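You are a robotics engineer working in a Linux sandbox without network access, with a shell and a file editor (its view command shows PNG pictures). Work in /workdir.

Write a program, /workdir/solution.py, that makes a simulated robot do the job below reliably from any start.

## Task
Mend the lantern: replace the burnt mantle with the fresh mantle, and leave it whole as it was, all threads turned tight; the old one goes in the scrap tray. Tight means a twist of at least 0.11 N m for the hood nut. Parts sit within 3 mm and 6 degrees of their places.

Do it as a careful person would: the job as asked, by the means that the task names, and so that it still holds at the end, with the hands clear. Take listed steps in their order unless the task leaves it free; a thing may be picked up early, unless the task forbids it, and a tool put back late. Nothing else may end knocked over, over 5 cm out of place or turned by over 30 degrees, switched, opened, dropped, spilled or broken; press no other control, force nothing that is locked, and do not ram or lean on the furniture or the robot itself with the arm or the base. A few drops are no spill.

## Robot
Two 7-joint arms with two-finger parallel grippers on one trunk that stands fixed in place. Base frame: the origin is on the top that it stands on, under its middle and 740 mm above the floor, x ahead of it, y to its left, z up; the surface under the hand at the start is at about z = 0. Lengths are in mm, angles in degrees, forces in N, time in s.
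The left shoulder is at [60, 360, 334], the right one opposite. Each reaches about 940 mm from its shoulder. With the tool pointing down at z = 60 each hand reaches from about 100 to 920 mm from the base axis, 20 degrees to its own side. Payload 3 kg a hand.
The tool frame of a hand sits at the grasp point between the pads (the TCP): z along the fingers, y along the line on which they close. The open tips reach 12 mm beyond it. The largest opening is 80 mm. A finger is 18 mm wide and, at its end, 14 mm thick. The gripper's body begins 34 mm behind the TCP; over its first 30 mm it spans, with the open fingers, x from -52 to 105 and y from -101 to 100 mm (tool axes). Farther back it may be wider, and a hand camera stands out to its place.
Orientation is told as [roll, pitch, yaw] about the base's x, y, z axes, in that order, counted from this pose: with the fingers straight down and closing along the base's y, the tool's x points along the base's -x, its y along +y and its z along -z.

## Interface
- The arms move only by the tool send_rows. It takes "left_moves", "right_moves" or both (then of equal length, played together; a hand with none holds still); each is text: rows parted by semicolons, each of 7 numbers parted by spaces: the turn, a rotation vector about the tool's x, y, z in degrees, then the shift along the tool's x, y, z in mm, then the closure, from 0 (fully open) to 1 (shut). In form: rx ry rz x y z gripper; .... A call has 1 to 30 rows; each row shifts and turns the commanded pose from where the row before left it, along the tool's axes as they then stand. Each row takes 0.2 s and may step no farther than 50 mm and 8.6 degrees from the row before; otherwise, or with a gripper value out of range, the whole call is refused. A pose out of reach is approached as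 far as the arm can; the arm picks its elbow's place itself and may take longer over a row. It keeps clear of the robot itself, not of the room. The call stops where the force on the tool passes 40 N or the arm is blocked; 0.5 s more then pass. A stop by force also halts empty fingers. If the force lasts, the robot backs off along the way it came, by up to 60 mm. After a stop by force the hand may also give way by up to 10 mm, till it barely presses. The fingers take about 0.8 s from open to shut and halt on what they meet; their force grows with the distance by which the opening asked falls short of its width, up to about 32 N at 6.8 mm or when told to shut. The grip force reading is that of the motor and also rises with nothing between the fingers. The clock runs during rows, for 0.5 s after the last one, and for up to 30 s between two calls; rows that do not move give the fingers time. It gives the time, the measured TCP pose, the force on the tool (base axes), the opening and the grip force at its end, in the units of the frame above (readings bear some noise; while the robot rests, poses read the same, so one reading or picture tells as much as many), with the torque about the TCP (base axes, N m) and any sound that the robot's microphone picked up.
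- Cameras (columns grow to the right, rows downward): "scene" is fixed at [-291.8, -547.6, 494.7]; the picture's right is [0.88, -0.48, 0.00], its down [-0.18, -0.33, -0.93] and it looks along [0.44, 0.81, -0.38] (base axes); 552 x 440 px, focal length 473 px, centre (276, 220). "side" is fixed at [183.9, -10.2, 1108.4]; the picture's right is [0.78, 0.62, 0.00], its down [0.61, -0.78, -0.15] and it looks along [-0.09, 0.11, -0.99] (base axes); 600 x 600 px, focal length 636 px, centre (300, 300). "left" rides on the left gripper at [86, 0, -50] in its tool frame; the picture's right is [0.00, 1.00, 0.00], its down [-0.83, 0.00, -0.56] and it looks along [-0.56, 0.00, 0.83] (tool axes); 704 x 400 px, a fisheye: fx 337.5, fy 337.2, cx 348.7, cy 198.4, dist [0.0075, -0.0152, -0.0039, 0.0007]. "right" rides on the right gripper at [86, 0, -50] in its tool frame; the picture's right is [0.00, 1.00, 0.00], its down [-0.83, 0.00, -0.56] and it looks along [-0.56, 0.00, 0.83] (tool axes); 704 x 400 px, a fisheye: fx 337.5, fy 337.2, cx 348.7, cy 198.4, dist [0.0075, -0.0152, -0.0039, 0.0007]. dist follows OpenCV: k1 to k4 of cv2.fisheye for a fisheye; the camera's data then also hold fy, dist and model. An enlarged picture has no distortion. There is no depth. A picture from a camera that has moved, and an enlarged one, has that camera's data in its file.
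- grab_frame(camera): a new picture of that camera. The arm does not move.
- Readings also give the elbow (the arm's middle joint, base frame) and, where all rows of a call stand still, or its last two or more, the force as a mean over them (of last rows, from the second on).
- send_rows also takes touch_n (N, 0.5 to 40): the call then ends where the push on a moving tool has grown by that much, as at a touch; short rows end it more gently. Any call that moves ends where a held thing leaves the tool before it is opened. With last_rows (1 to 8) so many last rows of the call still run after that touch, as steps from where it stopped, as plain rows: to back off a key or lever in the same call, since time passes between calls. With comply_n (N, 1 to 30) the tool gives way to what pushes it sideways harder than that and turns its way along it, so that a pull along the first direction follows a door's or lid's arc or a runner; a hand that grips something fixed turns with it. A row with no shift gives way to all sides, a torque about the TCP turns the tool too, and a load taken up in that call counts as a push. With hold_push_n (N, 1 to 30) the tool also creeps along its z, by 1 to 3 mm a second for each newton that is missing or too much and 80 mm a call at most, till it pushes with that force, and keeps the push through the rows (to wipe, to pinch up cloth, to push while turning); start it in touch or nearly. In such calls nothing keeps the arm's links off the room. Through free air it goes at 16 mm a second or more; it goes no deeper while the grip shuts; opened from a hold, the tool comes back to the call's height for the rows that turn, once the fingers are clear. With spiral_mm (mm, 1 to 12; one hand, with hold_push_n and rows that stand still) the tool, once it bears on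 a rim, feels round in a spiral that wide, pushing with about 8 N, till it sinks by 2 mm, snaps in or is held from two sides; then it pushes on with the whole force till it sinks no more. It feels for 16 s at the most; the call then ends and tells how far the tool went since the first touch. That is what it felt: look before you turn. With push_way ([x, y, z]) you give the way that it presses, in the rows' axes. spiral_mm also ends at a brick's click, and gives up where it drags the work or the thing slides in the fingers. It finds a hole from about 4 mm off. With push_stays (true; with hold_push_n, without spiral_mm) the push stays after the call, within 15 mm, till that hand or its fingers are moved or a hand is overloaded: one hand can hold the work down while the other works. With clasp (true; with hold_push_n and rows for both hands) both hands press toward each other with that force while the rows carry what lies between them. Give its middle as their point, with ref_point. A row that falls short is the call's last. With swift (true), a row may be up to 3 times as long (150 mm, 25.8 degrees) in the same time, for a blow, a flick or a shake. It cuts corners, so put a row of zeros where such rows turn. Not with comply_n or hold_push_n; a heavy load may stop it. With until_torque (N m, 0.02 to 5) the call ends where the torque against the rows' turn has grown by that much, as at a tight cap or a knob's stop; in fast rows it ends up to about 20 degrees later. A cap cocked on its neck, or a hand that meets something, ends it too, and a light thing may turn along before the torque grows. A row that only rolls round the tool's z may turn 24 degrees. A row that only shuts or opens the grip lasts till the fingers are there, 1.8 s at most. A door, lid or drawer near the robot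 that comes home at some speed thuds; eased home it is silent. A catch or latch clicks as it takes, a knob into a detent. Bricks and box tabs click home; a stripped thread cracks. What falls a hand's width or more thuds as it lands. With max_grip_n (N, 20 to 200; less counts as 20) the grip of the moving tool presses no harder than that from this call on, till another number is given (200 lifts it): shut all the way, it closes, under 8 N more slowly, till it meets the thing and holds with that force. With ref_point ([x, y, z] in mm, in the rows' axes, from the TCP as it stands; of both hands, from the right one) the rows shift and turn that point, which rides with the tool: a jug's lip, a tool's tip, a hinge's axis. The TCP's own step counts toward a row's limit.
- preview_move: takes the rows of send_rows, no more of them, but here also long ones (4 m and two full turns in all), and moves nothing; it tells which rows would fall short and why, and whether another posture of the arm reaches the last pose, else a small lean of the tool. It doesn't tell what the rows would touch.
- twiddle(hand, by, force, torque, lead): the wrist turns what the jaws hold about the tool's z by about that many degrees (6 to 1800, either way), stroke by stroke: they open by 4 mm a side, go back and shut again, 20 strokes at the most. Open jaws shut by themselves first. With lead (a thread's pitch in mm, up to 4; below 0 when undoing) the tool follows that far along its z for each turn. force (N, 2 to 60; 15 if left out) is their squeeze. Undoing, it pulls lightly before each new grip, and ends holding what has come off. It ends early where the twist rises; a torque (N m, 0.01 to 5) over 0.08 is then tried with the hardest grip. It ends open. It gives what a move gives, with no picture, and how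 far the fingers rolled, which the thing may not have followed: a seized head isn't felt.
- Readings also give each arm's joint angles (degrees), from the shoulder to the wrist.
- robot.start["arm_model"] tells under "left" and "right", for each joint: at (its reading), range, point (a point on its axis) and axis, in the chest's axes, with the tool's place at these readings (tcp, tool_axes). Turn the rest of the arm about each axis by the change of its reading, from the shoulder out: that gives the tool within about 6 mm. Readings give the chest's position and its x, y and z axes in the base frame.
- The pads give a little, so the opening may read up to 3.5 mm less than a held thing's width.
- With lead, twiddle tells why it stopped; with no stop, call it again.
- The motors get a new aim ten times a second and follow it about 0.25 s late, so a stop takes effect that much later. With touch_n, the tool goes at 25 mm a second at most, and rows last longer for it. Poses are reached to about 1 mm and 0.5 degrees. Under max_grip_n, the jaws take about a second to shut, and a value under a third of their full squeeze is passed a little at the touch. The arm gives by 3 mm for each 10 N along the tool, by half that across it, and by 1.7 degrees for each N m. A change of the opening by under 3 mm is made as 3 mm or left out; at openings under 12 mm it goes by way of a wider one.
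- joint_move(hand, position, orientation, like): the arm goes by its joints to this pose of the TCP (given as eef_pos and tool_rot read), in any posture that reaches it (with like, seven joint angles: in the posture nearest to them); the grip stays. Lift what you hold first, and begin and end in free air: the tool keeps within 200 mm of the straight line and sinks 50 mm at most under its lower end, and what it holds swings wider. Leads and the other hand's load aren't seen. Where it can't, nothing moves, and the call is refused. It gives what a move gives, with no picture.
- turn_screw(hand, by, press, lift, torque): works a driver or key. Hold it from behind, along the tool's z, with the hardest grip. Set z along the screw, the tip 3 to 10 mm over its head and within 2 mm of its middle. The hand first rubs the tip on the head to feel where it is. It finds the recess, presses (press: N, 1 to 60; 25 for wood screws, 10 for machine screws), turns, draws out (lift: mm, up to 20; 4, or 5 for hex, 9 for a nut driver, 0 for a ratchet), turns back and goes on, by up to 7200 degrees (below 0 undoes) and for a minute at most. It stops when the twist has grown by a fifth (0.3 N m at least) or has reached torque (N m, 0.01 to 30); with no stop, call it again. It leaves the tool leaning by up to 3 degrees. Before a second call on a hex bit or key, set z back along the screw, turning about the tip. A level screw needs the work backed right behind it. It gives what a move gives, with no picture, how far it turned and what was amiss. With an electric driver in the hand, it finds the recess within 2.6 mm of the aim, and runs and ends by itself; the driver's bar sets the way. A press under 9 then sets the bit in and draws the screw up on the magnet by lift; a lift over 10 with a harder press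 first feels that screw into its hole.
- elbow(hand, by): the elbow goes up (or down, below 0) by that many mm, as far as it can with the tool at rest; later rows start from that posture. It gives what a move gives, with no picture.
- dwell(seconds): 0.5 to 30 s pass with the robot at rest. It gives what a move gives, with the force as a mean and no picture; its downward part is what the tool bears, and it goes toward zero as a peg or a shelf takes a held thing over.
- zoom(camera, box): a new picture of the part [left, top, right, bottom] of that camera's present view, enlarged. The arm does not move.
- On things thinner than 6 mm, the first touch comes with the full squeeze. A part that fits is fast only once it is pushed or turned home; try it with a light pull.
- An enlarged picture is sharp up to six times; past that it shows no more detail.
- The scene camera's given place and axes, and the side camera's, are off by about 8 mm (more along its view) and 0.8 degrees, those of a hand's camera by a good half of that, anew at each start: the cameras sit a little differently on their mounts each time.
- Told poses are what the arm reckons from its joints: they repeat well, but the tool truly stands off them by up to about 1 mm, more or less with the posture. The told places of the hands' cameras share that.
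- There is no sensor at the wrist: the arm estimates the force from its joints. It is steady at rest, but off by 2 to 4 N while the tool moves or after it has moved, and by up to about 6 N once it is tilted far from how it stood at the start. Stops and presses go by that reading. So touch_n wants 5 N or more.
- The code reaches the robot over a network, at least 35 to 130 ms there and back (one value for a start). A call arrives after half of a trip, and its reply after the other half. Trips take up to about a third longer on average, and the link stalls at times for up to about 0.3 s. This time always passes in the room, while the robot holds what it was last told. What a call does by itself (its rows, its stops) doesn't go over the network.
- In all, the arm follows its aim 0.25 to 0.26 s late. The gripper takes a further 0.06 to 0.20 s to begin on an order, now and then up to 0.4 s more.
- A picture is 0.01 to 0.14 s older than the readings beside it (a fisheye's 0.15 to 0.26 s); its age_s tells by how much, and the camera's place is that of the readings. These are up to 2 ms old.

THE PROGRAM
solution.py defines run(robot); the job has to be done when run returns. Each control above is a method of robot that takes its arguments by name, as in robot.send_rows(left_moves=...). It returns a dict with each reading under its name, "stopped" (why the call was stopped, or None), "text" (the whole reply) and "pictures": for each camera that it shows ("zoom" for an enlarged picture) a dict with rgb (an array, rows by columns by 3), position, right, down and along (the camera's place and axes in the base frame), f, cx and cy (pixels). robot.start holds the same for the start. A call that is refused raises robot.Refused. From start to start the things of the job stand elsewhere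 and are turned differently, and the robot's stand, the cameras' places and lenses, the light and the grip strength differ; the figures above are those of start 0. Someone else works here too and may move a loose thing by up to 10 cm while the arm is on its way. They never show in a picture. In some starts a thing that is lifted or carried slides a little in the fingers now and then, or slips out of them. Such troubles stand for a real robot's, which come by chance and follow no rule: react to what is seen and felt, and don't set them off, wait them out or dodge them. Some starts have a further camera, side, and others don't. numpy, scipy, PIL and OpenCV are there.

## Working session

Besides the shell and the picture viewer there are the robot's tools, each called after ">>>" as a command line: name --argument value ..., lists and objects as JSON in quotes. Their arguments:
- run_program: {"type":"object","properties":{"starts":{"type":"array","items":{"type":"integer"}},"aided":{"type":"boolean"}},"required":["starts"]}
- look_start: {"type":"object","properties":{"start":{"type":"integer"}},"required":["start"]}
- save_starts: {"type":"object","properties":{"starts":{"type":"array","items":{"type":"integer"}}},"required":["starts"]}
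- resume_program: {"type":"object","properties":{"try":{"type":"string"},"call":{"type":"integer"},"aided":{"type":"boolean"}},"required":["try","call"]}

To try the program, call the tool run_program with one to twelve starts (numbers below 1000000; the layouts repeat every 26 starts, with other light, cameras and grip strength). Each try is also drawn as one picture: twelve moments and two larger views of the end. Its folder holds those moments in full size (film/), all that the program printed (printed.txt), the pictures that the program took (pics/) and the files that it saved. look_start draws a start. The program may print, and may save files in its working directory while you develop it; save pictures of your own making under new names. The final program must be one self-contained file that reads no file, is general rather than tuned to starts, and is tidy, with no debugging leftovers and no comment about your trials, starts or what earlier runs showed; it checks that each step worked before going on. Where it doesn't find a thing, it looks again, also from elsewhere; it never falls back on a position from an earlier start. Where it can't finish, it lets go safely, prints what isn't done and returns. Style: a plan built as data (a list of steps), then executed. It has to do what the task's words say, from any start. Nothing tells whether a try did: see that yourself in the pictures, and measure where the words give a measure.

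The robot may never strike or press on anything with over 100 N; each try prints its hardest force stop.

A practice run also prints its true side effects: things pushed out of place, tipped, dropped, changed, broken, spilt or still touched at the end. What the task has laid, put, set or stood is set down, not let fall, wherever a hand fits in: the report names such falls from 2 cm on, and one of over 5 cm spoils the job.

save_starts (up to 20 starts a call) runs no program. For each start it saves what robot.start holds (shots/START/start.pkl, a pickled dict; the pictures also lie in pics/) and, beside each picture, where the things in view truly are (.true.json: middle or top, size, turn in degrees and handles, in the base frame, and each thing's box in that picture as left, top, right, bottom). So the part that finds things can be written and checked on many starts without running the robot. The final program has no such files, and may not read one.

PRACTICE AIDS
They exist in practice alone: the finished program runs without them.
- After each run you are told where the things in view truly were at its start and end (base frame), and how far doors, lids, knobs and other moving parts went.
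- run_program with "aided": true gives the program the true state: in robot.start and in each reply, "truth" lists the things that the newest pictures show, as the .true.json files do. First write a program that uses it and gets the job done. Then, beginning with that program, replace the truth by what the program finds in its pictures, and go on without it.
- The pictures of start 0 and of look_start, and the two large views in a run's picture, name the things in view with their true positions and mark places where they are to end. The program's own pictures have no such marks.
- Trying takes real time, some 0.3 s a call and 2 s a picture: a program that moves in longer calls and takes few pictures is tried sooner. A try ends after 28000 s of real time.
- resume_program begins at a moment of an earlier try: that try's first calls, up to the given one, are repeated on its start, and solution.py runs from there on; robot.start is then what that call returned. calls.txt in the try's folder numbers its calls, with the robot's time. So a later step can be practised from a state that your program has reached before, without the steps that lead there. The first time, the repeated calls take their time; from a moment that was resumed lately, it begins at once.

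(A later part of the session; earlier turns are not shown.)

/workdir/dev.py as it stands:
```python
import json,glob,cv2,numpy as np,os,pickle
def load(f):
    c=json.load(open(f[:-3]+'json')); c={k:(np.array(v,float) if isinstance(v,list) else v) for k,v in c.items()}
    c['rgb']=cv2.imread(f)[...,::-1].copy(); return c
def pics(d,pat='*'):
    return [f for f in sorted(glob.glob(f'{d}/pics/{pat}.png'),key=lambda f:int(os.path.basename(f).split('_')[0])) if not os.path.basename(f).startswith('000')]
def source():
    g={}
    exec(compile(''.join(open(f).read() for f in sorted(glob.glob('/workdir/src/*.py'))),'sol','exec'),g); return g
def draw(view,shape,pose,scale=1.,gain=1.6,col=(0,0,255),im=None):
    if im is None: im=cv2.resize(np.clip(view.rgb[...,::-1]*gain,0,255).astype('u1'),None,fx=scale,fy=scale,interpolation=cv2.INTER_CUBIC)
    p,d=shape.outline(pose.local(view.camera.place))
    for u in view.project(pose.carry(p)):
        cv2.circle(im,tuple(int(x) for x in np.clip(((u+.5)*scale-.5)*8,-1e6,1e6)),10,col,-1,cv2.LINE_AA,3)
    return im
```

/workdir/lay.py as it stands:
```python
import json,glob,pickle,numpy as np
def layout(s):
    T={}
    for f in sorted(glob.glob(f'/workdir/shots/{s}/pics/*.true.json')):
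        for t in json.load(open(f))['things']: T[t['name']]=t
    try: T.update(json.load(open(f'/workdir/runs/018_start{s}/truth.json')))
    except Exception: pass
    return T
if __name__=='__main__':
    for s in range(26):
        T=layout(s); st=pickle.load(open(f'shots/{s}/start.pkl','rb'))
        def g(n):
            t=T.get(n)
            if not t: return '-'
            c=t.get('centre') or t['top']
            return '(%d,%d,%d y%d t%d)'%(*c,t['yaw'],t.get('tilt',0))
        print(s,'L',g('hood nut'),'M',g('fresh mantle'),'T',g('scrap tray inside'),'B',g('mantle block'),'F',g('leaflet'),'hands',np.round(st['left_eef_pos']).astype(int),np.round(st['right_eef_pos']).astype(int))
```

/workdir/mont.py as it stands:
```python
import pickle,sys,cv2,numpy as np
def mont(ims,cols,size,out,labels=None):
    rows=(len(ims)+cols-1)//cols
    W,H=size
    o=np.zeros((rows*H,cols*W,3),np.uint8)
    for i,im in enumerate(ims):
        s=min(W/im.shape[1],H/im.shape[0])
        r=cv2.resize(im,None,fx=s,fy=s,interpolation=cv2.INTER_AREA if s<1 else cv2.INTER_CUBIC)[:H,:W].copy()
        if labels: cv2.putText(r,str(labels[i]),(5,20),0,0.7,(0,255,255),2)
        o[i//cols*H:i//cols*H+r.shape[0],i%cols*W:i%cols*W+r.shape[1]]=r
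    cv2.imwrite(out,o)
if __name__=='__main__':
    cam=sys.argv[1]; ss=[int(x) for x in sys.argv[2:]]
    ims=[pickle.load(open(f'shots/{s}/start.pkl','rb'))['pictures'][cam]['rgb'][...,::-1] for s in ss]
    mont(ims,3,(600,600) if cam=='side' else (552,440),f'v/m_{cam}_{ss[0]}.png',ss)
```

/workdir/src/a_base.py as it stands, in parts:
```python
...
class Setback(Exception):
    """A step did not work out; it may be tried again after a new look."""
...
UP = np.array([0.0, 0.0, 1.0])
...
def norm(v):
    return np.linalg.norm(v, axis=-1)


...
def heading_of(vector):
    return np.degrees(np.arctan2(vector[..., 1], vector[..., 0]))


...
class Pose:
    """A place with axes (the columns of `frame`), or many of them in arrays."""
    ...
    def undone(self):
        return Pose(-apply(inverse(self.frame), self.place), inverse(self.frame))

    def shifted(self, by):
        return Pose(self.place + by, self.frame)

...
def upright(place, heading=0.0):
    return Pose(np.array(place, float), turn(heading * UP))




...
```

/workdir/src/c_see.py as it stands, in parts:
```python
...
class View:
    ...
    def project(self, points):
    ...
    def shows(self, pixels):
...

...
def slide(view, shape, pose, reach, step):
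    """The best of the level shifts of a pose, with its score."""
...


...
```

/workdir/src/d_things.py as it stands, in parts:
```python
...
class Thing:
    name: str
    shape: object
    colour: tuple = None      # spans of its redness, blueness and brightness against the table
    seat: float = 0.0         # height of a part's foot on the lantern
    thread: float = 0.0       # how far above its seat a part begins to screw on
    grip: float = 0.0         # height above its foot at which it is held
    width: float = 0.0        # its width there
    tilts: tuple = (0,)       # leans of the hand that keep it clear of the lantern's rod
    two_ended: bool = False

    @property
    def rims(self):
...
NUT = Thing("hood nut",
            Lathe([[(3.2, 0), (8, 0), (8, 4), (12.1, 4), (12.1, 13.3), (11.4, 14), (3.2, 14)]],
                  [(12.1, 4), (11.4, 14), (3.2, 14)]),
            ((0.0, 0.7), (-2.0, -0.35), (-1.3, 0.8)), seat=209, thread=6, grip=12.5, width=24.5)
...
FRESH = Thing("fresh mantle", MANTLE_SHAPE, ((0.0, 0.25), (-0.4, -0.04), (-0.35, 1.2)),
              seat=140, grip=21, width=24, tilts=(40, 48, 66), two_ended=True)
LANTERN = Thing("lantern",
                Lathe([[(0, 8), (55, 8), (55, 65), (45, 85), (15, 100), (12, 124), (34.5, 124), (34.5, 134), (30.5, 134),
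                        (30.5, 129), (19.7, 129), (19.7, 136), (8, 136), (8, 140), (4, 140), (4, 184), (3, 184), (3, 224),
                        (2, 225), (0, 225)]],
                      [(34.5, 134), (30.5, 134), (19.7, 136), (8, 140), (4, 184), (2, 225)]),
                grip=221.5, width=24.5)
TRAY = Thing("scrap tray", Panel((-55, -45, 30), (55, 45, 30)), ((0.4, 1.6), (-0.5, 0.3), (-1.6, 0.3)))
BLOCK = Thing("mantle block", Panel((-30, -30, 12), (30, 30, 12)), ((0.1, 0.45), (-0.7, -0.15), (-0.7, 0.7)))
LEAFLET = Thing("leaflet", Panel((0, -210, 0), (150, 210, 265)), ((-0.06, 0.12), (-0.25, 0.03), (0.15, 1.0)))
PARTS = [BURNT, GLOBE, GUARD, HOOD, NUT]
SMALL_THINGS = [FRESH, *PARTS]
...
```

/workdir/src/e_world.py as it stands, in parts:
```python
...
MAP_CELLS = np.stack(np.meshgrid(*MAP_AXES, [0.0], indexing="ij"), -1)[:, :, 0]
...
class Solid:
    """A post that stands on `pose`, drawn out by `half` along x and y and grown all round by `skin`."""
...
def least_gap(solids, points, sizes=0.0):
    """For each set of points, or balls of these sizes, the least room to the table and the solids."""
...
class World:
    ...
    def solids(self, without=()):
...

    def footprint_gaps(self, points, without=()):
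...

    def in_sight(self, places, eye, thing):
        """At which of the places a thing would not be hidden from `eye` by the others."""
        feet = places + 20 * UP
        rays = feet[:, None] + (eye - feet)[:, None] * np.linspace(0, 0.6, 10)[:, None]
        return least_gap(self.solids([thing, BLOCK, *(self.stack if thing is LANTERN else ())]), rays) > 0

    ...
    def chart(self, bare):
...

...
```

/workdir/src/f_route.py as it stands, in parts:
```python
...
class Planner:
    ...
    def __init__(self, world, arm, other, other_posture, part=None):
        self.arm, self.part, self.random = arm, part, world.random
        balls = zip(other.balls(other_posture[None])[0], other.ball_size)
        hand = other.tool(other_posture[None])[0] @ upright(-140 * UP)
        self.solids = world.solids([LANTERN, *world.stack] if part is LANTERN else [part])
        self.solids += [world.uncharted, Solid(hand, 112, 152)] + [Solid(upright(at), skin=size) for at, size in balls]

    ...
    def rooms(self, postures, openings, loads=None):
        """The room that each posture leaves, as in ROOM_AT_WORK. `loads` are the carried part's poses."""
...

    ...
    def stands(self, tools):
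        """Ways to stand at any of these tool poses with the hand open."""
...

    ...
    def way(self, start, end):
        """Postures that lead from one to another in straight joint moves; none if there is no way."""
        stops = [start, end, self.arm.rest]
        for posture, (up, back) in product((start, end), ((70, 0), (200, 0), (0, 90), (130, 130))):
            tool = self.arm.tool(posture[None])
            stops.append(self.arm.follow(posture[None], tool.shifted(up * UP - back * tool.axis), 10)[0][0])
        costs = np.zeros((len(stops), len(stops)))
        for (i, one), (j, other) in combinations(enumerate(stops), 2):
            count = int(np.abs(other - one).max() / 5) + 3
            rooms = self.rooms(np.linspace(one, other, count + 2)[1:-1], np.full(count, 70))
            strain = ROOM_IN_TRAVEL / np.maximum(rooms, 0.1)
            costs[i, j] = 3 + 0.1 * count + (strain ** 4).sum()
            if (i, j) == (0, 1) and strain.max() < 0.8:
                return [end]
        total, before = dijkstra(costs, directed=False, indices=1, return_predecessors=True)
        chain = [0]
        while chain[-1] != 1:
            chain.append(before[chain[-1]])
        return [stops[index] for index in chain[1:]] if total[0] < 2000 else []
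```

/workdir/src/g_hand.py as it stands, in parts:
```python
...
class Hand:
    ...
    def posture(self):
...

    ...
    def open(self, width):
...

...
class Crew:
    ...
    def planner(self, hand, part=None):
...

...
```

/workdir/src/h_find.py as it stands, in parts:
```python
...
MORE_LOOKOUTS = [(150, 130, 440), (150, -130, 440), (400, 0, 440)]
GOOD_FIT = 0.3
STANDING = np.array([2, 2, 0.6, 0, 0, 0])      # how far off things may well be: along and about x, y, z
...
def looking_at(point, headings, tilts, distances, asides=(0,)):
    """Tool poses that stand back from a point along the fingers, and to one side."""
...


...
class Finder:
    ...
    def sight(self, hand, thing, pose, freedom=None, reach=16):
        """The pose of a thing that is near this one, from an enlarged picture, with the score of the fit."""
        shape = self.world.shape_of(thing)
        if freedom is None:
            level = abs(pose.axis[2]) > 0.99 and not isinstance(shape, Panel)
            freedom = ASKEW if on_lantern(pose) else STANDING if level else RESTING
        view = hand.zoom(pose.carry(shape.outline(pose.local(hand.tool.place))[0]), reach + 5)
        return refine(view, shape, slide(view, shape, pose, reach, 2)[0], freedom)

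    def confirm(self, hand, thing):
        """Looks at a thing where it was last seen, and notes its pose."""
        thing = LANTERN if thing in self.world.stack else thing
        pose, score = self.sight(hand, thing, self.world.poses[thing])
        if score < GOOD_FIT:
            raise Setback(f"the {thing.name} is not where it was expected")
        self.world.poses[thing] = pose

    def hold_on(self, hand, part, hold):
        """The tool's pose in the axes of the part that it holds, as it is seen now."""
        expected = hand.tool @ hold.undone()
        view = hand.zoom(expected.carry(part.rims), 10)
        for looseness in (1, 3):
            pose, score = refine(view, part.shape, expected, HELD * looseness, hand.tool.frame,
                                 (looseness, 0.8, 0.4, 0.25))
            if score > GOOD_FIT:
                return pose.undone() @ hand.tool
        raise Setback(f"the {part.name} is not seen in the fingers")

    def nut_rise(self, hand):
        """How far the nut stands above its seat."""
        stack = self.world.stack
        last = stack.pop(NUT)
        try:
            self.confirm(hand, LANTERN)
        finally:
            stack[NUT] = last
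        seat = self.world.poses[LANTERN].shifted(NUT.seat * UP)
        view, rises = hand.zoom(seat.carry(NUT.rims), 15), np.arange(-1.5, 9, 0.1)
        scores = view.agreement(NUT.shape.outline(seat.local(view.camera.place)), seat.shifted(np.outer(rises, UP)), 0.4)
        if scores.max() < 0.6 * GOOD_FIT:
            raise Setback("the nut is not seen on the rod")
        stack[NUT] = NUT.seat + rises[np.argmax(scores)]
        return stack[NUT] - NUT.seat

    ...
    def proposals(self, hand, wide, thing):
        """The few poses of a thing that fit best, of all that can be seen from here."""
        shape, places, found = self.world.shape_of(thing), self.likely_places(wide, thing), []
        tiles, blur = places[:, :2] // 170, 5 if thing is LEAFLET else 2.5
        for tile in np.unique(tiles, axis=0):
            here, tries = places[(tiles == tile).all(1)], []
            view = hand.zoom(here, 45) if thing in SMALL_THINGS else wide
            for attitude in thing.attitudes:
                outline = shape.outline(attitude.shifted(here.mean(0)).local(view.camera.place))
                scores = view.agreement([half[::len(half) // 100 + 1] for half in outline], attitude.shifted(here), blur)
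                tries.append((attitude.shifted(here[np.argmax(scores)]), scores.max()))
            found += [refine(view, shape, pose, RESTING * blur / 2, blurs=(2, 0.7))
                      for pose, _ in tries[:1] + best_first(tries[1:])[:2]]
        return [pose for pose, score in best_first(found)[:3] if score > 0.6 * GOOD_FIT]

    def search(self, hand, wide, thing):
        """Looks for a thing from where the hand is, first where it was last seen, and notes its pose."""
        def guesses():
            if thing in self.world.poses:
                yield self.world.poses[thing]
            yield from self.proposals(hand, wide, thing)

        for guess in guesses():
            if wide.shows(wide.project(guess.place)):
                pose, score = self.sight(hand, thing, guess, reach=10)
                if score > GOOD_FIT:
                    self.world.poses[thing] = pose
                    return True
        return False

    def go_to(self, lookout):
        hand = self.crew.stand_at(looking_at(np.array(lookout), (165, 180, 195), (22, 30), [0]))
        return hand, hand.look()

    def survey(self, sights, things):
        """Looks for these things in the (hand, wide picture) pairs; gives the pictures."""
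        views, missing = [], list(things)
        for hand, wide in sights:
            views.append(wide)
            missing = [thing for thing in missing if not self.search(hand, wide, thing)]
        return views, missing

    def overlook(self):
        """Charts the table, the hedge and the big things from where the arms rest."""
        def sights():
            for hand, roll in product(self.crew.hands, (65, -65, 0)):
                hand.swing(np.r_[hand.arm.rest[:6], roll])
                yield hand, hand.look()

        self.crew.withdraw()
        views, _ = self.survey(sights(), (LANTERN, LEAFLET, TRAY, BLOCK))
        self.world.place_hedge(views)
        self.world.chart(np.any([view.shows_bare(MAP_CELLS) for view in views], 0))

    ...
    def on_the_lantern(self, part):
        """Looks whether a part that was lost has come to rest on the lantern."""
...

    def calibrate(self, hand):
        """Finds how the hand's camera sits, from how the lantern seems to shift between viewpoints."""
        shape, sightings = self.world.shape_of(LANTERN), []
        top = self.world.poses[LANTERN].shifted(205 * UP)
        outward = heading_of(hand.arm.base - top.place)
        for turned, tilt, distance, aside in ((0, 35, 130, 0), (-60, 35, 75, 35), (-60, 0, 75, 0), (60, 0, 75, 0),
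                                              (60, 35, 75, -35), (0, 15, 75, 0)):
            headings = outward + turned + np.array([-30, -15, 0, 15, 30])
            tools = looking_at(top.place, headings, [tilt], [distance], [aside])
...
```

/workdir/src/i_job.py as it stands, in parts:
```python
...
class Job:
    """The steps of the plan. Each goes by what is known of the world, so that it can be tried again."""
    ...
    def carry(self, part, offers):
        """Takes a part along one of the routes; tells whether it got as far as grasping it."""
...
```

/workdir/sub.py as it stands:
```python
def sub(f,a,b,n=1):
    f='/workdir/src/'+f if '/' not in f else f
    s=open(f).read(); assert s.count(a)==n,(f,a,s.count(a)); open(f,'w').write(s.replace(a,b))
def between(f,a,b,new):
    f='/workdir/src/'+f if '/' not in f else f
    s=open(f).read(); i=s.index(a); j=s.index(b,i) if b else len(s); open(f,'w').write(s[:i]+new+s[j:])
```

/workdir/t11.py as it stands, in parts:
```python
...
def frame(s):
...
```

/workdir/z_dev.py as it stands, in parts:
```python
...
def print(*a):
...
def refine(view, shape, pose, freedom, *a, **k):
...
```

>>> run_program --starts '[0,2,4,8,12,14,18,19]' --aided true

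```text
start 0: the program ran to its end; ended at 319 s after 231 calls; force stops 0; side effects: none; picture: runs/025_start0/film.png
truly, at the start (base frame, mm): fresh mantle middle [82.0, 239.0, 19.0], turned 140.0 degrees; lantern globe middle [190.0, 50.0, 157.0], turned -90.0 degrees; globe guard middle [190.0, 50.0, 158.0], turned -90.0 degrees; lantern hood middle [190.0, 50.0, 198.0], turned -90.0 degrees; hood nut middle [190.0, 50.0, 216.0], turned -90.0 degrees; burnt mantle middle [190.0, 50.0, 159.0], turned -90.0 degrees; scrap tray inside top [176.0, -145.0, 4.0], turned -67.0 degrees; leaflet middle [403.0, 430.0, 133.0], turned -77.0 degrees
truly, at the end (base frame, mm): fresh mantle middle [82.0, 239.0, 19.0], turned 140.0 degrees; lantern globe middle [190.0, 50.0, 157.0], turned -90.0 degrees; globe guard middle [190.0, 50.0, 158.0], turned -90.0 degrees; lantern hood middle [190.0, 50.0, 198.0], turned -90.0 degrees; hood nut middle [190.0, 50.0, 216.0], turned -90.0 degrees; burnt mantle middle [190.0, 50.0, 159.0], turned -90.0 degrees; scrap tray inside top [176.0, -145.0, 4.0], turned -67.0 degrees
setbacks 17 ## [231 t319] not done: calibrate the right camera; find the other things

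start 2: the program ran to its end; ended at 182 s after 137 calls; force stops 0; side effects: none; picture: runs/025_start2/film.png
truly, at the start (base frame, mm): fresh mantle middle [205.0, 295.0, 12.0], turned -25.0 degrees; lantern globe middle [190.0, 150.0, 157.0], turned -90.0 degrees; globe guard middle [190.0, 150.0, 158.0], turned -90.0 degrees; lantern hood middle [190.0, 150.0, 198.0], turned -90.0 degrees; hood nut middle [190.0, 150.0, 216.0], turned -90.0 degrees; burnt mantle middle [190.0, 150.0, 159.0], turned -90.0 degrees; scrap tray inside top [182.0, -43.0, 4.0], turned -96.0 degrees; leaflet middle [473.0, 413.0, 133.0], turned -105.0 degrees; mantle block middle [224.0, 347.0, 13.0], turned -114.0 degrees
truly, at the end (base frame, mm): fresh mantle middle [205.0, 295.0, 12.0], turned -25.0 degrees; lantern globe middle [190.0, 150.0, 157.0], turned -90.0 degrees; globe guard middle [190.0, 150.0, 158.0], turned -90.0 degrees; lantern hood middle [190.0, 150.0, 198.0], turned -90.0 degrees; hood nut middle [190.0, 150.0, 216.0], turned -90.0 degrees; burnt mantle middle [190.0, 150.0, 159.0], turned -90.0 degrees; scrap tray inside top [182.0, -43.0, 4.0], turned -96.0 degrees
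setbacks 12 ## [137 t182] not done: calibrate the right camera; find the other things

start 4: the program ran to its end; ended at 348 s after 270 calls; force stops 0; side effects: none; picture: runs/025_start4/film.png
truly, at the start (base frame, mm): fresh mantle middle [124.0, 184.0, 19.0], turned 54.0 degrees; lantern globe middle [170.0, 113.0, 157.0], turned -135.0 degrees; globe guard middle [170.0, 113.0, 158.0], turned -135.0 degrees; lantern hood middle [170.0, 113.0, 198.0], turned -135.0 degrees; hood nut middle [170.0, 113.0, 216.0], turned -135.0 degrees; burnt mantle middle [170.0, 113.0, 159.0], turned -135.0 degrees; scrap tray inside top [93.0, -116.0, 4.0], turned -145.0 degrees; leaflet middle [549.0, 77.0, 133.0], turned -132.0 degrees
truly, at the end (base frame, mm): fresh mantle middle [124.0, 184.0, 19.0], turned 54.0 degrees; lantern globe middle [170.0, 113.0, 157.0], turned -135.0 degrees; globe guard middle [170.0, 113.0, 158.0], turned -135.0 degrees; lantern hood middle [170.0, 113.0, 198.0], turned -135.0 degrees; hood nut middle [170.0, 113.0, 216.0], turned -135.0 degrees; scrap tray inside top [93.0, -116.0, 4.0], turned -145.0 degrees
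setbacks 12 ## [270 t348] not done: calibrate the right camera; find the other things

start 8: the program ran to its end; ended at 354 s after 256 calls; force stops 0; side effects: none; picture: runs/025_start8/film.png
truly, at the start (base frame, mm): fresh mantle middle [199.0, -296.0, 31.0], turned -108.0 degrees; lantern globe middle [110.0, -150.0, 157.0], turned 90.0 degrees; globe guard middle [110.0, -150.0, 158.0], turned 90.0 degrees; lantern hood middle [110.0, -150.0, 198.0], turned 90.0 degrees; hood nut middle [110.0, -150.0, 216.0], turned 90.0 degrees; burnt mantle middle [110.0, -150.0, 159.0], turned 90.0 degrees; scrap tray inside top [171.0, 101.0, 4.0], turned 119.0 degrees
truly, at the end (base frame, mm): fresh mantle middle [199.0, -296.0, 31.0], turned -108.0 degrees; lantern globe middle [110.0, -150.0, 157.0], turned 90.0 degrees; globe guard middle [110.0, -150.0, 158.0], turned 90.0 degrees; lantern hood middle [110.0, -150.0, 198.0], turned 90.0 degrees; hood nut middle [110.0, -150.0, 216.0], turned 90.0 degrees; burnt mantle middle [110.0, -150.0, 159.0], turned 90.0 degrees; scrap tray inside top [171.0, 101.0, 4.0], turned 119.0 degrees
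setbacks 6 ## [256 t354] not done: calibrate the left camera; calibrate the right camera; find the other things

start 12: the program ran to its end; ended at 205 s after 127 calls; force stops 0; side effects: none; picture: runs/025_start12/film.png
truly, at the start (base frame, mm): fresh mantle middle [153.0, 254.0, 19.0], turned -5.0 degrees; lantern globe middle [140.0, 0.0, 157.0], turned -90.0 degrees; globe guard middle [140.0, 0.0, 158.0], turned -90.0 degrees; lantern hood middle [140.0, 0.0, 198.0], turned -90.0 degrees; hood nut middle [140.0, 0.0, 216.0], turned -90.0 degrees; burnt mantle middle [140.0, 0.0, 159.0], turned -90.0 degrees; scrap tray inside top [20.0, -195.0, 4.0], turned -110.0 degrees; leaflet middle [552.0, 199.0, 133.0], turned -91.0 degrees
truly, at the end (base frame, mm): fresh mantle middle [153.0, 254.0, 19.0], turned -5.0 degrees; lantern globe middle [140.0, 0.0, 157.0], turned -90.0 degrees; globe guard middle [140.0, 0.0, 158.0], turned -90.0 degrees; lantern hood middle [140.0, 0.0, 198.0], turned -90.0 degrees; hood nut middle [140.0, 0.0, 216.0], turned -90.0 degrees; burnt mantle middle [140.0, 0.0, 159.0], turned -90.0 degrees; scrap tray inside top [20.0, -195.0, 4.0], turned -110.0 degrees; leaflet middle [552.0, 199.0, 133.0], turned -91.0 degrees
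setbacks 16 ## [127 t205] not done: calibrate the left camera; calibrate the right camera; find the other things

start 14: the program ran to its end; ended at 372 s after 261 calls; force stops 0; side effects: none; picture: runs/025_start14/film.png
truly, at the start (base frame, mm): fresh mantle middle [243.0, -217.0, 19.0], turned -72.0 degrees; lantern globe middle [160.0, 0.0, 157.0], turned 90.0 degrees; globe guard middle [160.0, 0.0, 158.0], turned 90.0 degrees; lantern hood middle [160.0, 0.0, 198.0], turned 90.0 degrees; hood nut middle [160.0, 0.0, 216.0], turned 90.0 degrees; scrap tray inside top [185.0, 201.0, 4.0], turned 104.0 degrees
truly, at the end (base frame, mm): fresh mantle middle [243.0, -217.0, 19.0], turned -72.0 degrees; lantern globe middle [160.0, 0.0, 157.0], turned 90.0 degrees; globe guard middle [160.0, 0.0, 158.0], turned 90.0 degrees; lantern hood middle [160.0, 0.0, 198.0], turned 90.0 degrees; hood nut middle [160.0, 0.0, 216.0], turned 90.0 degrees; scrap tray inside top [185.0, 201.0, 4.0], turned 104.0 degrees
setbacks 17 ## [261 t372] not done: calibrate the right camera; find the other things

start 18: the program ran to its end; ended at 145 s after 100 calls; force stops 0; side effects: none; picture: runs/025_start18/film.png
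truly, at the start (base frame, mm): fresh mantle middle [299.0, 343.0, 19.0], turned 46.0 degrees; lantern globe middle [240.0, 200.0, 157.0], turned -90.0 degrees; globe guard middle [240.0, 200.0, 158.0], turned -90.0 degrees; lantern hood middle [240.0, 200.0, 198.0], turned -90.0 degrees; hood nut middle [240.0, 200.0, 216.0], turned -90.0 degrees; burnt mantle middle [240.0, 200.0, 159.0], turned -90.0 degrees; scrap tray inside top [143.0, -46.0, 4.0], turned -54.0 degrees; leaflet middle [440.0, 604.0, 133.0], turned -101.0 degrees; mantle block middle [230.0, 400.0, 13.0], turned -90.0 degrees; lantern base middle [259.0, 200.0, 113.0], turned -90.0 degrees
truly, at the end (base frame, mm): fresh mantle middle [299.0, 343.0, 19.0], turned 46.0 degrees; lantern globe middle [240.0, 200.0, 157.0], turned -90.0 degrees; globe guard middle [240.0, 200.0, 158.0], turned -90.0 degrees; lantern hood middle [240.0, 200.0, 198.0], turned -90.0 degrees; hood nut middle [240.0, 200.0, 216.0], turned -90.0 degrees; burnt mantle middle [240.0, 200.0, 159.0], turned -90.0 degrees; scrap tray inside top [143.0, -46.0, 4.0], turned -54.0 degrees
setbacks 1 ## [100 t145] the lantern is mended

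start 19: the program ran to its end; ended at 150 s after 111 calls; force stops 0; side effects: none; picture: runs/025_start19/film.png
truly, at the start (base frame, mm): fresh mantle middle [164.0, 35.0, 12.0], turned -34.0 degrees; lantern globe middle [254.0, 170.0, 157.0], turned 45.0 degrees; globe guard middle [254.0, 170.0, 158.0], turned 45.0 degrees; lantern hood middle [254.0, 170.0, 198.0], turned 45.0 degrees; hood nut middle [254.0, 170.0, 216.0], turned 45.0 degrees; burnt mantle middle [254.0, 170.0, 159.0], turned 45.0 degrees; scrap tray inside top [409.0, 302.0, 4.0], turned 34.0 degrees; lantern base middle [241.0, 183.0, 113.0], turned 45.0 degrees
truly, at the end (base frame, mm): fresh mantle middle [164.0, 35.0, 12.0], turned -34.0 degrees; lantern globe middle [254.0, 170.0, 157.0], turned 45.0 degrees; globe guard middle [254.0, 170.0, 158.0], turned 45.0 degrees; lantern hood middle [254.0, 170.0, 198.0], turned 45.0 degrees; hood nut middle [254.0, 170.0, 216.0], turned 45.0 degrees; burnt mantle middle [254.0, 170.0, 159.0], turned 45.0 degrees; scrap tray inside top [409.0, 302.0, 4.0], turned 34.0 degrees
setbacks 1 ## [111 t150] the lantern is mended
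```

```bash
cd /workdir; cat > sb.sh <<'E'
for d in runs/$1_start*; do echo "== ${d##*_}"; grep -E '^##' $d/log.txt | grep -E "${2:-setback|camera error|CRASH|hedge|not done}" | cut -c4-${4:-170} | uniq -f2 | head -${3:-5}; done
E
chmod +x sb.sh; ./sb.sh 025; grep -nE "route|setback|joint" runs/025_start0/log.txt | sed -n 9,45p | awk '{$0=substr($0,1,200)}1' | sed -E 's/F \(.*w[0-9.]+//'
```

```text
== start0
hedge [('360', '-0')]
[23 t53]   setback: neither arm finds a clear way
hedge [('360', '-0')]
[66 t104]   setback: neither arm finds a clear way
hedge [('360', '-0')]
== start12
hedge [('362', '-0')]
[22 t55]   setback: neither arm finds a clear way
hedge [('362', '0')]
[66 t116]   setback: neither arm finds a clear way
hedge [('362', '-0')]
== start14
hedge [('351', '180')]
[25 t55]   setback: neither arm finds a clear way
hedge [('350', '180')]
[79 t124]   setback: neither arm finds a clear way
hedge [('351', '180')]
== start18
hedge [('363', '0')]
camera error left (-4.0,1.6,-2.5) (0.01,-0.14,-0.01) lantern (240.8,200.2,0.0)
[34 t70]   setback: neither arm finds a clear way
hedge [('362', '-0')]
camera error right (1.5,2.3,-1.4) (-0.04,-0.05,-0.03) lantern (239.4,200.3,0.0)
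== start19
hedge [('360', '135')]
camera error left (-0.9,3.4,-0.4) (-0.05,-0.06,0.01) lantern (255.1,169.7,0.0)
[40 t74]   setback: neither arm finds a clear way
hedge [('357', '135')]
camera error right (2.1,-5.9,-1.1) (0.02,0.08,0.23) lantern (255.0,170.2,0.0)
== start2
hedge [('359', '-0')]
camera error left (0.7,1.7,-1.5) (0.06,-0.07,-0.02) lantern (190.5,149.9,0.0)
[41 t80]   setback: neither arm finds a clear way
hedge [('359', '0')]
[87 t131]   setback: the left arm finds no way to its rest
== start4
hedge [('362', '-45')]
camera error left (-0.7,0.8,-7.5) (0.22,0.08,-0.02) lantern (169.8,113.9,0.0)
[43 t84]   setback: neither arm finds a clear way
hedge [('371', '-45')]
[79 t124]   setback: neither arm finds a clear way
== start8
hedge [('365', '180')]
[26 t52]   setback: neither arm finds a clear way
hedge [('366', '180')]
[74 t118]   setback: neither arm finds a clear way
hedge [('365', '180')]
156:22 right joint t53 r1  (185.3,-155.2,803.9) h238 t6  q (53,-12,3,48,1,150,-1) 
160:## [23 t53]   setback: neither arm finds a clear way
161:24 left joint t57 r1  (185.0,155.4,804.0) h121 t6  q (50,-12,5,48,1,150,-2) 
162:25 left joint t59 r1  (185.2,155.3,803.8) h186 t6  q (51,-12,5,48,1,150,63) 
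172:31 left joint t65 r1  (185.4,154.9,803.9) h57 t6  q (62,-12,-2,48,-1,150,-64) 
174:33 left joint t68 r1  (184.9,155.4,804.0) h121 t6  q (50,-12,5,48,1,150,-2) 
176:35 right joint t70 r1  (185.0,-155.2,803.7) h174 t6  q (53,-12,4,48,1,150,64) 
178:37 right joint t74 r1  (185.1,-154.9,803.7) h303 t6  q (63,-12,-3,48,-1,150,-64) 
180:39 right joint t76 r1  (185.1,-155.2,803.5) h239 t6  q (50,-12,5,48,2,150,-2) 
183:41 right joint t79 r1  (188.0,-185.7,817.4) h238 t2  q (49,-16,1,49,4,148,-5) 
184:42 right joint t81 r1  (273.7,12.1,518.2) h195 t30  q (58,-8,-7,99,18,112,40) 
185:43 right joint t83 r1  (230.3,-0.4,440.0) h195 t30  q (64,-15,-8,118,17,100,41) 
186:   route right of 12 cost 0.09 src (230,0,440) goal (230,0,440) open 80 h195 t30 lift 0.0
244:61 right joint t97 r1  (329.7,220.7,439.8) h165 t22  q (43,19,19,79,15,88,75) 
245:   route right of 12 cost 0.10 src (330,220,440) goal (330,220,440) open 80 h165 t22 lift 0.0
247:63 right joint t100 r1  (329.9,-220.2,440.3) h180 t22  q (24,-33,-2,132,8,101,22) 
248:   route right of 12 cost 0.09 src (330,-220,440) goal (330,-220,440) open 80 h180 t22 lift 0.0
250:65 right joint t102 r1  (295.3,-143.7,657.8) h211 t13  q (42,-22,-1,90,4,125,11) 
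251:66 right joint t104 r1  (184.6,-155.3,804.5) h238 t6  q (55,-12,2,48,1,150,-1) 
252:## [66 t104]   setback: neither arm finds a clear way
253:67 left joint t109 r1  (184.9,155.1,804.1) h186 t6  q (52,-12,4,48,2,150,64) 
263:73 left joint t115 r1  (185.0,155.0,803.9) h56 t6  q (63,-12,-2,49,-1,150,-64) 
265:75 left joint t117 r1  (185.3,155.6,804.3) h121 t6  q (57,-12,1,48,0,150,-0) 
267:77 right joint t119 r1  (185.1,-155.5,803.9) h173 t6  q (50,-12,6,48,2,150,63) 
269:79 right joint t123 r1  (184.9,-155.7,804.0) h303 t6  q (60,-12,-1,48,-0,150,-65) 
271:81 right joint t126 r1  (184.9,-155.2,803.9) h238 t6  q (55,-12,2,48,1,150,-1) 
274:83 right joint t130 r1  (180.2,-179.5,817.4) h238 t2  q (54,-16,1,49,2,149,-2) 
275:84 right joint t132 r1  (250.7,-59.7,693.6) h212 t15  q (58,-14,-6,77,11,128,26) 
276:85 right joint t133 r1  (274.7,-0.0,518.1) h180 t30  q (61,-13,-12,106,21,107,52) 
277:86 right joint t135 r1  (229.9,0.0,440.0) h180 t30  q (61,-19,-8,123,22,94,52) 
278:   route right of 12 cost 0.09 src (230,0,440) goal (230,0,440) open 80 h180 t30 lift 0.0
321:93 right joint t148 r1  (329.4,219.8,439.9) h165 t22  q (44,20,19,78,15,89,76) 
322:   route right of 12 cost 0.10 src (330,220,440) goal (330,220,440) open 80 h165 t22 lift 0.0
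324:95 right joint t151 r1  (329.9,-220.7,439.9) h180 t22  q (24,-33,-2,132,7,101,23) 
325:   route right of 12 cost 0.09 src (330,-220,440) goal (330,-220,440) open 80 h180 t22 lift 0.0
327:97 right joint t153 r1  (294.9,-144.0,658.5) h211 t13  q (42,-22,-1,90,4,125,12) 
328:98 right joint t155 r1  (185.3,-155.2,804.3) h239 t6  q (54,-12,3,48,1,150,-1) 
```

```bash
cd /workdir; cat > off.py <<'E'
from t11 import *
import time
class R:
    class Refused(Exception): pass
def offline(d):
    s=int(d.split('start')[1]); r=R(); r.start=pickle.load(open(f'shots/{s%26}/start.pkl','rb')); job=Job(r); w=job.world
    D=pickle.load(open(d+'/fits.pkl','rb')); N={t.name:t for t in (LANTERN,TRAY,BLOCK,LEAFLET,*SMALL_THINGS)}
    w.poses={N[k]:Pose(*v) for k,v in D['poses'].items()}; F=frame(s%26)
    w.hedge=[Solid(F@upright((1362,0,0)),0,3000,(1000,3000))]; w.chart(D['bare'])
    for h in job.crew.hands: h.readings[h.name+'_joint angles']=h.arm.rest
    return job,D
E
cat > t15.py <<'E'
from off import *
from mont import mont
ims=[]
for d in sorted(glob.glob('runs/025*')):
    job,D=offline(d); w=job.world
    im=np.dstack([w.bare*160,w.bare*160,w.bare*160]).astype('u1'); im[w.uncharted.aside==0]=(0,0,200); im[w.footprint_gaps(MAP_CELLS)<0]//=2; im[w.footprint_gaps(MAP_CELLS)<0,1]=180
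    ims.append(im[::-1,::-1])
    print(d,{t.name[:7]:(p.place[:2].round().tolist(),round(heading_of(p.frame[:,0]))) for t,p in w.poses.items()})
    if d.endswith('t0'):
      for hand in job.crew.hands:
        P=job.crew.planner(hand); top=w.poses[LANTERN].shifted(205*UP)
        tools=looking_at(top.place,heading_of(hand.arm.base-top.place)+np.array([-30,0,30]),[35],[130],[0]); rs=P.stands(tools)
        for r in rs[:2]:
            print(r.posture.round(),P.way(hand.arm.rest,r.posture)); print(P.rooms(np.linspace(hand.arm.rest,r.posture,8),np.full(8,70)).round())
mont(ims,4,(450,300),'v/a.png')
E
python3 t15.py
```

```text
runs/025_start0 {'lantern': ([190.0, 49.0], 0), 'leaflet': ([310.0, 403.0], 12), 'scrap t': ([175.0, -143.0], 113), 'mantle ': ([180.0, 249.0], 90), 'fresh m': ([82.0, 237.0], 5)}
[ 71.   0.  -3. 120.   0.  95.  -0.] []
[[ 60.  60.  10. 152.  60.  60.]
 [ 38.  60.  20. 159.  52.  60.]
 [-18.  60.  30. 163.  -8.  60.]
 [  9.  60.  41. 165. -34.  60.]
 [ 60.  60.  51. 166. -38.  60.]
 [ 60.  60.  61. 164.  31.  60.]
 [ 60.  60.  65. 160.  60.  60.]
 [ 60.  60.  54. 155.  60.  60.]]
[ 59.   0.   9. 120.  -0.  95.   0.] []
[[ 60.  60.  10. 152.  60.  60.]
 [ 37.  60.  20. 159.  50.  60.]
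 [-20.  60.  30. 163. -13.  60.]
 [ 10.  60.  41. 165. -39.  60.]
 [ 60.  60.  51. 166. -40.  60.]
 [ 60.  60.  61. 164.  31.  60.]
 [ 60.  60.  65. 160.  60.  60.]
 [ 60.  60.  54. 155.  60.  60.]]
[ 63.  13.   0. 104.  12.  97.  19.] []
[[ 60.  60.  10. 152.  60.  60.]
 [ 27.  60.  18. 157.  47.  60.]
 [-38.  48.  26. 161. -12.  60.]
 [  2.  60.  34. 164. -44.  60.]
 [ 60.  60.  42. 165. -61.  60.]
 [ 60.  60.  50. 166.  21.  60.]
 [ 60.  60.  58. 165.  60.  60.]
 [ 60.  60.  66. 163.  60.  60.]]
[ 68.  13.  -6. 104.  13.  97.  18.] []
[[ 60.  60.  10. 152.  60.  60.]
 [ 28.  60.  18. 157.  48.  60.]
 [-37.  48.  26. 161. -10.  60.]
 [  2.  60.  34. 164. -43.  60.]
 [ 60.  60.  42. 165. -62.  60.]
 [ 60.  60.  50. 166.  21.  60.]
 [ 60.  60.  58. 165.  60.  60.]
 [ 60.  60.  66. 163.  60.  60.]]
runs/025_start12 {'lantern': ([139.0, 2.0], -1), 'leaflet': ([454.0, 202.0], -1), 'mantle ': ([129.0, 200.0], 90), 'scrap t': ([25.0, -184.0], 70), 'fresh m': ([152.0, 253.0], 0)}
runs/025_start14 {'lantern': ([160.0, 1.0], 0), 'scrap t': ([184.0, 201.0], 104), 'mantle ': ([169.0, -199.0], 90), 'leaflet': ([-78.0, -244.0], 176), 'fresh m': ([242.0, -216.0], -11)}
runs/025_start18 {'lantern': ([237.0, 199.0], 0), 'leaflet': ([344.0, 623.0], -11), 'scrap t': ([142.0, -47.0], 127), 'mantle ': ([226.0, 399.0], 0), 'fresh m': ([296.0, 342.0], 6)}
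runs/025_start19 {'lantern': ([254.0, 169.0], 0), 'scrap t': ([-84.0, 157.0], 47), 'mantle ': ([146.0, -36.0], 138), 'leaflet': ([81.0, -277.0], 100), 'fresh m': ([15.0, 152.0], 46)}
runs/025_start2 {'lantern': ([190.0, 150.0], 0), 'leaflet': ([382.0, 435.0], -15), 'scrap t': ([183.0, -43.0], 84), 'mantle ': ([224.0, 348.0], 66), 'fresh m': ([357.0, 426.0], 151)}
runs/025_start4 {'lantern': ([170.0, 114.0], 0), 'leaflet': ([477.0, 143.0], -42), 'scrap t': ([97.0, -111.0], 35), 'mantle ': ([305.0, 265.0], 135), 'fresh m': ([124.0, 185.0], 0)}
runs/025_start8 {'lantern': ([109.0, -146.0], 2), 'scrap t': ([171.0, 103.0], 119), 'mantle ': ([177.0, -317.0], 114), 'leaflet': ([-246.0, -473.0], -163), 'fresh m': ([195.0, -289.0], 1)}
```

View /workdir/v/a.png

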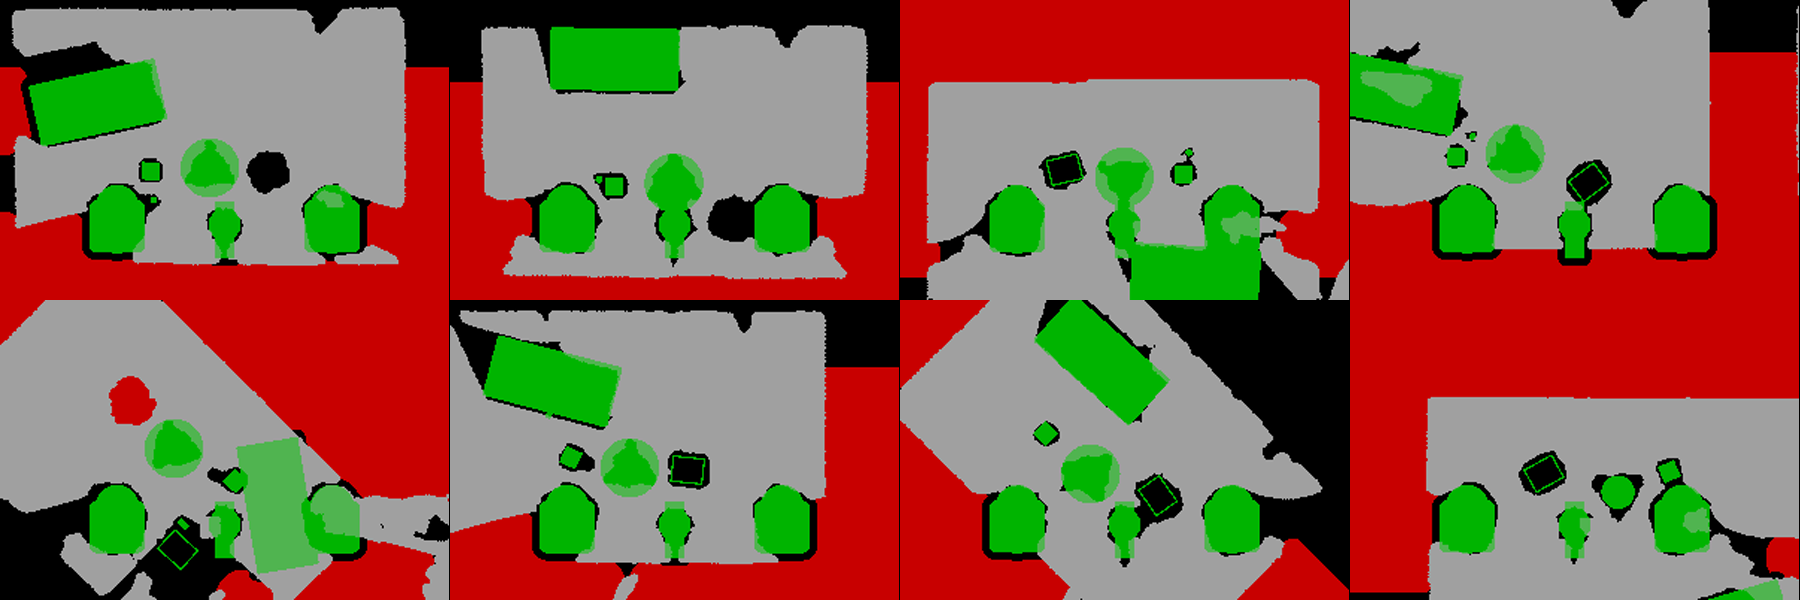

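```bash
cd /workdir; cat > t16.py <<'E'
from off import *
import sys,collections
res=collections.defaultdict(list)
for d in sorted(glob.glob(f'runs/{sys.argv[1]}*')):
    s=int(d.split('start')[1])%26; D=pickle.load(open(d+'/fits.pkl','rb')); T=layout(s); F=frame(s)
    for f in D['fits']:
        if f['args'] or np.ravel(f['freedom'])[0]!=2: continue
        p=Pose(*f['pose']); th=f['thing']; high=f['camera'][0][2]>700
        if th=='lantern': tr=F.place
        elif th=='fresh mantle': tr=np.array(T[th]['centre']); p=p.shifted(19*p.axis)
        elif th=='scrap tray': tr=np.array(T['scrap tray inside']['top'])
        elif th=='mantle block': tr=np.array(T[th]['centre']) if th in T else F.carry(np.array([[-10,200,0.]]))[0]
        else:
            t=T.get(th) or f['truth'].get(th); p=p@upright((96,0,0))
            if not t: res[th,high,'?'].append((s,round(f['score'],2))); continue
            tr=np.array(t['centre'])
        e=norm((p.place-tr)[:2]); res[th,high,'true' if e<25 else 'false'].append((s,round(f['score'],2)))
for k in sorted(res):
    by=collections.defaultdict(list)
    for s,v in res[k]: by[s].append(v)
    print(k,' '.join('%d:%.2f-%.2f'%(s,min(v),max(v)) for s,v in by.items()))
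E
python3 t16.py 025
```

```text
('fresh mantle', np.False_, 'false') 19:0.52-0.56 2:0.39-0.43 4:0.10-0.34
('fresh mantle', np.False_, 'true') 0:0.51-0.56 12:0.54-0.59 14:0.51-0.59 18:0.49-0.51 4:0.47-0.47 8:0.61-0.64
('lantern', np.False_, 'false') 14:0.08-0.09 8:0.09-0.09
('lantern', np.False_, 'true') 0:0.29-0.42 12:0.30-0.37 14:0.23-0.46 18:0.36-0.42 19:0.36-0.44 2:0.36-0.44 4:0.37-0.42 8:0.27-0.36
('lantern', np.True_, 'true') 0:0.37-0.42 12:0.40-0.41 14:0.32-0.35 18:0.39-0.41 19:0.41-0.43 2:0.41-0.43 4:0.40-0.43 8:0.32-0.40
('leaflet', np.True_, '?') 14:0.16-0.65 19:0.21-0.40 8:0.05-0.38
('leaflet', np.True_, 'true') 0:0.84-0.86 12:0.70-0.72 18:0.65-0.68 2:0.83-0.85 4:0.70-0.77
('mantle block', np.False_, 'false') 19:0.72-0.72 8:0.42-0.47
('mantle block', np.False_, 'true') 0:0.41-0.62 12:0.46-0.59 14:0.56-0.67 18:0.56-0.58 2:0.50-0.52 4:0.58-0.62
('mantle block', np.True_, 'false') 19:0.61-0.61 8:0.50-0.52
('mantle block', np.True_, 'true') 0:0.56-0.60 12:0.62-0.63 14:0.59-0.64 18:0.55-0.57 2:0.56-0.58 4:0.56-0.58
('scrap tray', np.False_, 'false') 19:0.26-0.44
('scrap tray', np.False_, 'true') 0:0.46-0.53 12:0.44-0.52 14:0.43-0.57 18:0.56-0.60 19:0.21-0.32 2:0.68-0.69 4:0.55-0.59 8:0.45-0.53
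('scrap tray', np.True_, 'true') 0:0.52-0.59 12:0.51-0.53 14:0.53-0.57 18:0.49-0.51 19:0.56-0.57 2:0.53-0.57 4:0.45-0.52 8:0.50-0.64
```

```bash
cd /workdir; python3 - <<'E'
from sub import *
# things
sub('d_things.py',"    seat: float = 0.0 ","    clarity: float = 0.45     # the score that its outline usually gets in a picture\n    seat: float = 0.0 ")
sub('d_things.py',"seat=140, grip=21,","clarity=0.54, seat=140, grip=21,")
sub('d_things.py',"grip=221.5,","clarity=0.36, grip=221.5,")
sub('d_things.py',"(-1.6, 0.3)))\nBLOCK","(-1.6, 0.3)), 0.53)\nBLOCK")
sub('d_things.py',"(-0.7, 0.7)))","(-0.7, 0.7)), 0.56)")
sub('d_things.py',"(0.15, 1.0)))","(0.15, 1.0)), 0.7)")
# world
sub('e_world.py','''        return least_gap(self.solids([thing, BLOCK, *(self.stack if thing is LANTERN else ())]), rays) > 0''',
'''        solids = self.solids([thing, BLOCK, *(self.stack if thing is LANTERN else ())])
        return least_gap(solids + [self.uncharted] * (thing in SMALL_THINGS), rays) > 0''')
sub('e_world.py','> 65','> 80'); sub('e_world.py','< 95','< 110')
# planner
sub('f_route.py','''upright(-140 * UP)''','''upright((28, 0, -140))''')
sub('f_route.py','Solid(hand, 112, 152)','Solid(hand, 0, 152, (82, 101))')
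sub('f_route.py','''        stops = [start, end, self.arm.rest]
''','''        stops = [start, end, self.arm.rest]
        stops += [posture - 35 * np.eye(7)[0] for posture in stops]
''')
# finder
sub('h_find.py','GOOD_FIT = 0.3','STILL_THERE, FOUND, SURE = 0.55, 0.75, 0.92    # shares of a thing\'s usual score')
sub('h_find.py','''        return refine(view, shape, slide(view, shape, pose, reach, 2)[0], freedom)
''','''        pose, score = refine(view, shape, slide(view, shape, pose, reach, 2)[0], freedom)
        return pose, score / thing.clarity
''')
sub('h_find.py','''        if score < GOOD_FIT:
            raise Setback(f"the {thing.name} is not where''','''        if score < STILL_THERE:
            raise Setback(f"the {thing.name} is not where''')
sub('h_find.py','''            if score > GOOD_FIT:
                return pose.undone()''','''            if score > STILL_THERE * part.clarity:
                return pose.undone()''')
sub('h_find.py','scores.max() < 0.6 * GOOD_FIT','scores.max() < STILL_THERE * NUT.clarity')
sub('h_find.py','if score > 0.6 * GOOD_FIT]','if score > STILL_THERE * thing.clarity]')
between('h_find.py','    def search(self','    def go_to','''    def search(self, hand, wide, thing):
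        """Sightings of a thing from where the hand is, beginning where it was last seen."""
        last = self.world.poses.get(thing)
        if last is not None and wide.shows(wide.project(last.place)):
            yield self.sight(hand, thing, last, reach=10)
        for guess in self.proposals(hand, wide, thing):
            yield self.sight(hand, thing, guess, reach=10)

''')
between('h_find.py','    def survey(self','    def overlook','''    def survey(self, sights, things):
        """Looks for things through (hand, wide picture) pairs; gives the pictures and the things not found."""
        views, best = [], dict.fromkeys(things, FOUND)
        for hand, wide in sights:
            views.append(wide)
            for thing in things:
                for pose, score in self.search(hand, wide, thing) if best[thing] < SURE else ():
                    if score > best[thing]:
                        self.world.poses[thing], best[thing] = pose, score
                    if score > SURE:
                        break
        return views, [thing for thing in things if best[thing] == FOUND]

''')
between('h_find.py','        if score > GOOD_FIT:\n            self.world.poses[part]','    def calibrate','''        if score > FOUND:
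            self.world.poses[part] = pose
        return score > FOUND

    def need(self, thing):
        """Makes sure that a thing's pose is known, looking from more places if it is not."""
        if thing in self.world.poses or thing in self.world.stack:
            return
        if thing in SMALL_THINGS and self.on_the_lantern(thing):
            return
        if self.survey(map(self.go_to, MORE_LOOKOUTS), [thing])[1]:
            raise Setback(f"the {thing.name} was not found")

''')
sub('h_find.py','if score > GOOD_FIT:\n                    sightings','if score > STILL_THERE:\n                    sightings')
E
grep -n GOOD_FIT src/*.py; cat > t15.py <<'E'
from off import *
import sys
for d in sorted(glob.glob('runs/025*')):
    job,D=offline(d); w=job.world; out=[]
    if '19' in d: w.poses={LANTERN:w.poses[LANTERN]}; w.chart(w.bare)
    for hand in job.crew.hands:
        P=job.crew.planner(hand); top=w.poses[LANTERN].shifted(205*UP)
        for turned, tilt, distance, aside in ((0, 35, 130, 0), (-60, 35, 75, 35), (-60, 0, 75, 0), (60, 0, 75, 0),(60, 35, 75, -35), (0, 15, 75, 0)):
          tools=looking_at(top.place,heading_of(hand.arm.base-top.place)+turned+np.array([-30,0,30]),[tilt],[distance],[aside]); rs=P.stands(tools)
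          t=time.time(); out.append(''.join(str(len(P.way(hand.arm.rest,r.posture))) for r in rs[:2])); t=time.time()-t
        out.append('|')
    print(d,' '.join(out),'%.1f'%t)
E
OMP_NUM_THREADS=1 python3 t15.py
```

```text
runs/025_start0 22 22 11 22 22 22 | 22 22 22 22 22 22 | 1.2
runs/025_start12 22 22 22 22 22 22 | 22 22 22 21 22 22 | 1.1
runs/025_start14 22 22 22 22 22 22 | 22 22 22 22 22 22 | 1.1
runs/025_start18 11 11   11 11 | 22 22 22 22 00 22 | 1.1
runs/025_start19 22 22   22  | 22 22 22 22 22 22 | 1.0
runs/025_start2 11 11   11 11 | 22 22 22 22 00 22 | 1.1
runs/025_start4 22 22 11 22 21 11 | 00 00 00 00 00 00 | 1.1
runs/025_start8   22 22 22 44 | 12 22   22 12 | 0.6
```

```bash
cd /workdir; cat > t15.py <<'E'
from off import *
for d,tu,ti,di,asd in (('runs/025_start4',0,35,130,0),('runs/025_start18',60,35,75,-35)):
    job,D=offline(d); w=job.world; hand=job.crew.hands[1]
    P=job.crew.planner(hand); top=w.poses[LANTERN].shifted(205*UP)
    tools=looking_at(top.place,heading_of(hand.arm.base-top.place)+tu+np.array([-30,0,30]),[ti],[di],[asd]); r=P.stands(tools)[0]
    print(r.posture.round())
    for a in (hand.arm.rest,hand.arm.rest-35*np.eye(7)[0]): print(P.rooms(np.linspace(a,r.posture,9),np.full(9,70)).round().astype(int).T)
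E
OMP_NUM_THREADS=1 python3 t15.py
```

```text
[ 70.  23.  -2.  88.  13. 102.  20.]
[[ 59  47   9   0  38  60  60  60  60]
 [ 60  60  60  60  60  60  60  60  60]
 [ 10  15  20  25  30  35  40  45  50]
 [152 156 158 161 163 164 165 166 166]
 [  0   7  15  -6 -37 -34  40  60  60]
 [ 60  60  60  60  60  60  60  60  60]]
[[  0   0   0   0  22  60  60  60  60]
 [  0   0   0  25  60  60  60  60  60]
 [ 10  15  20  25  30  35  40  45  50]
 [152 156 158 161 163 164 165 166 166]
 [-43 -41 -20 -12  -3  11  31  54  60]
 [ 60  60  60  60  60  60  60  60  60]]
[ 51.  54.  49.  59. -45. 116. -12.]
[[ 60  29   0  12  60  60  60  60  14]
 [ 60  60  60  60  60  60  60  60  41]
 [ 10  11  13  14  16  17  18  20  21]
 [152 153 154 155 156 157 158 158 159]
 [ 60  60 -24 -54 -54  21  35  50  35]
 [ 60  60  60  60  60  60  60  60  60]]
[[ 60  60  60  60  60  60  60  60  14]
 [ 60  60  60  60  60  60  60  60  41]
 [ 10  11  13  14  16  17  18  20  21]
 [152 153 154 155 156 157 158 158 159]
 [ 60  60  60  60  14  33  60  60  35]
 [ 60  60  60  60  60  60  60  60  60]]
```

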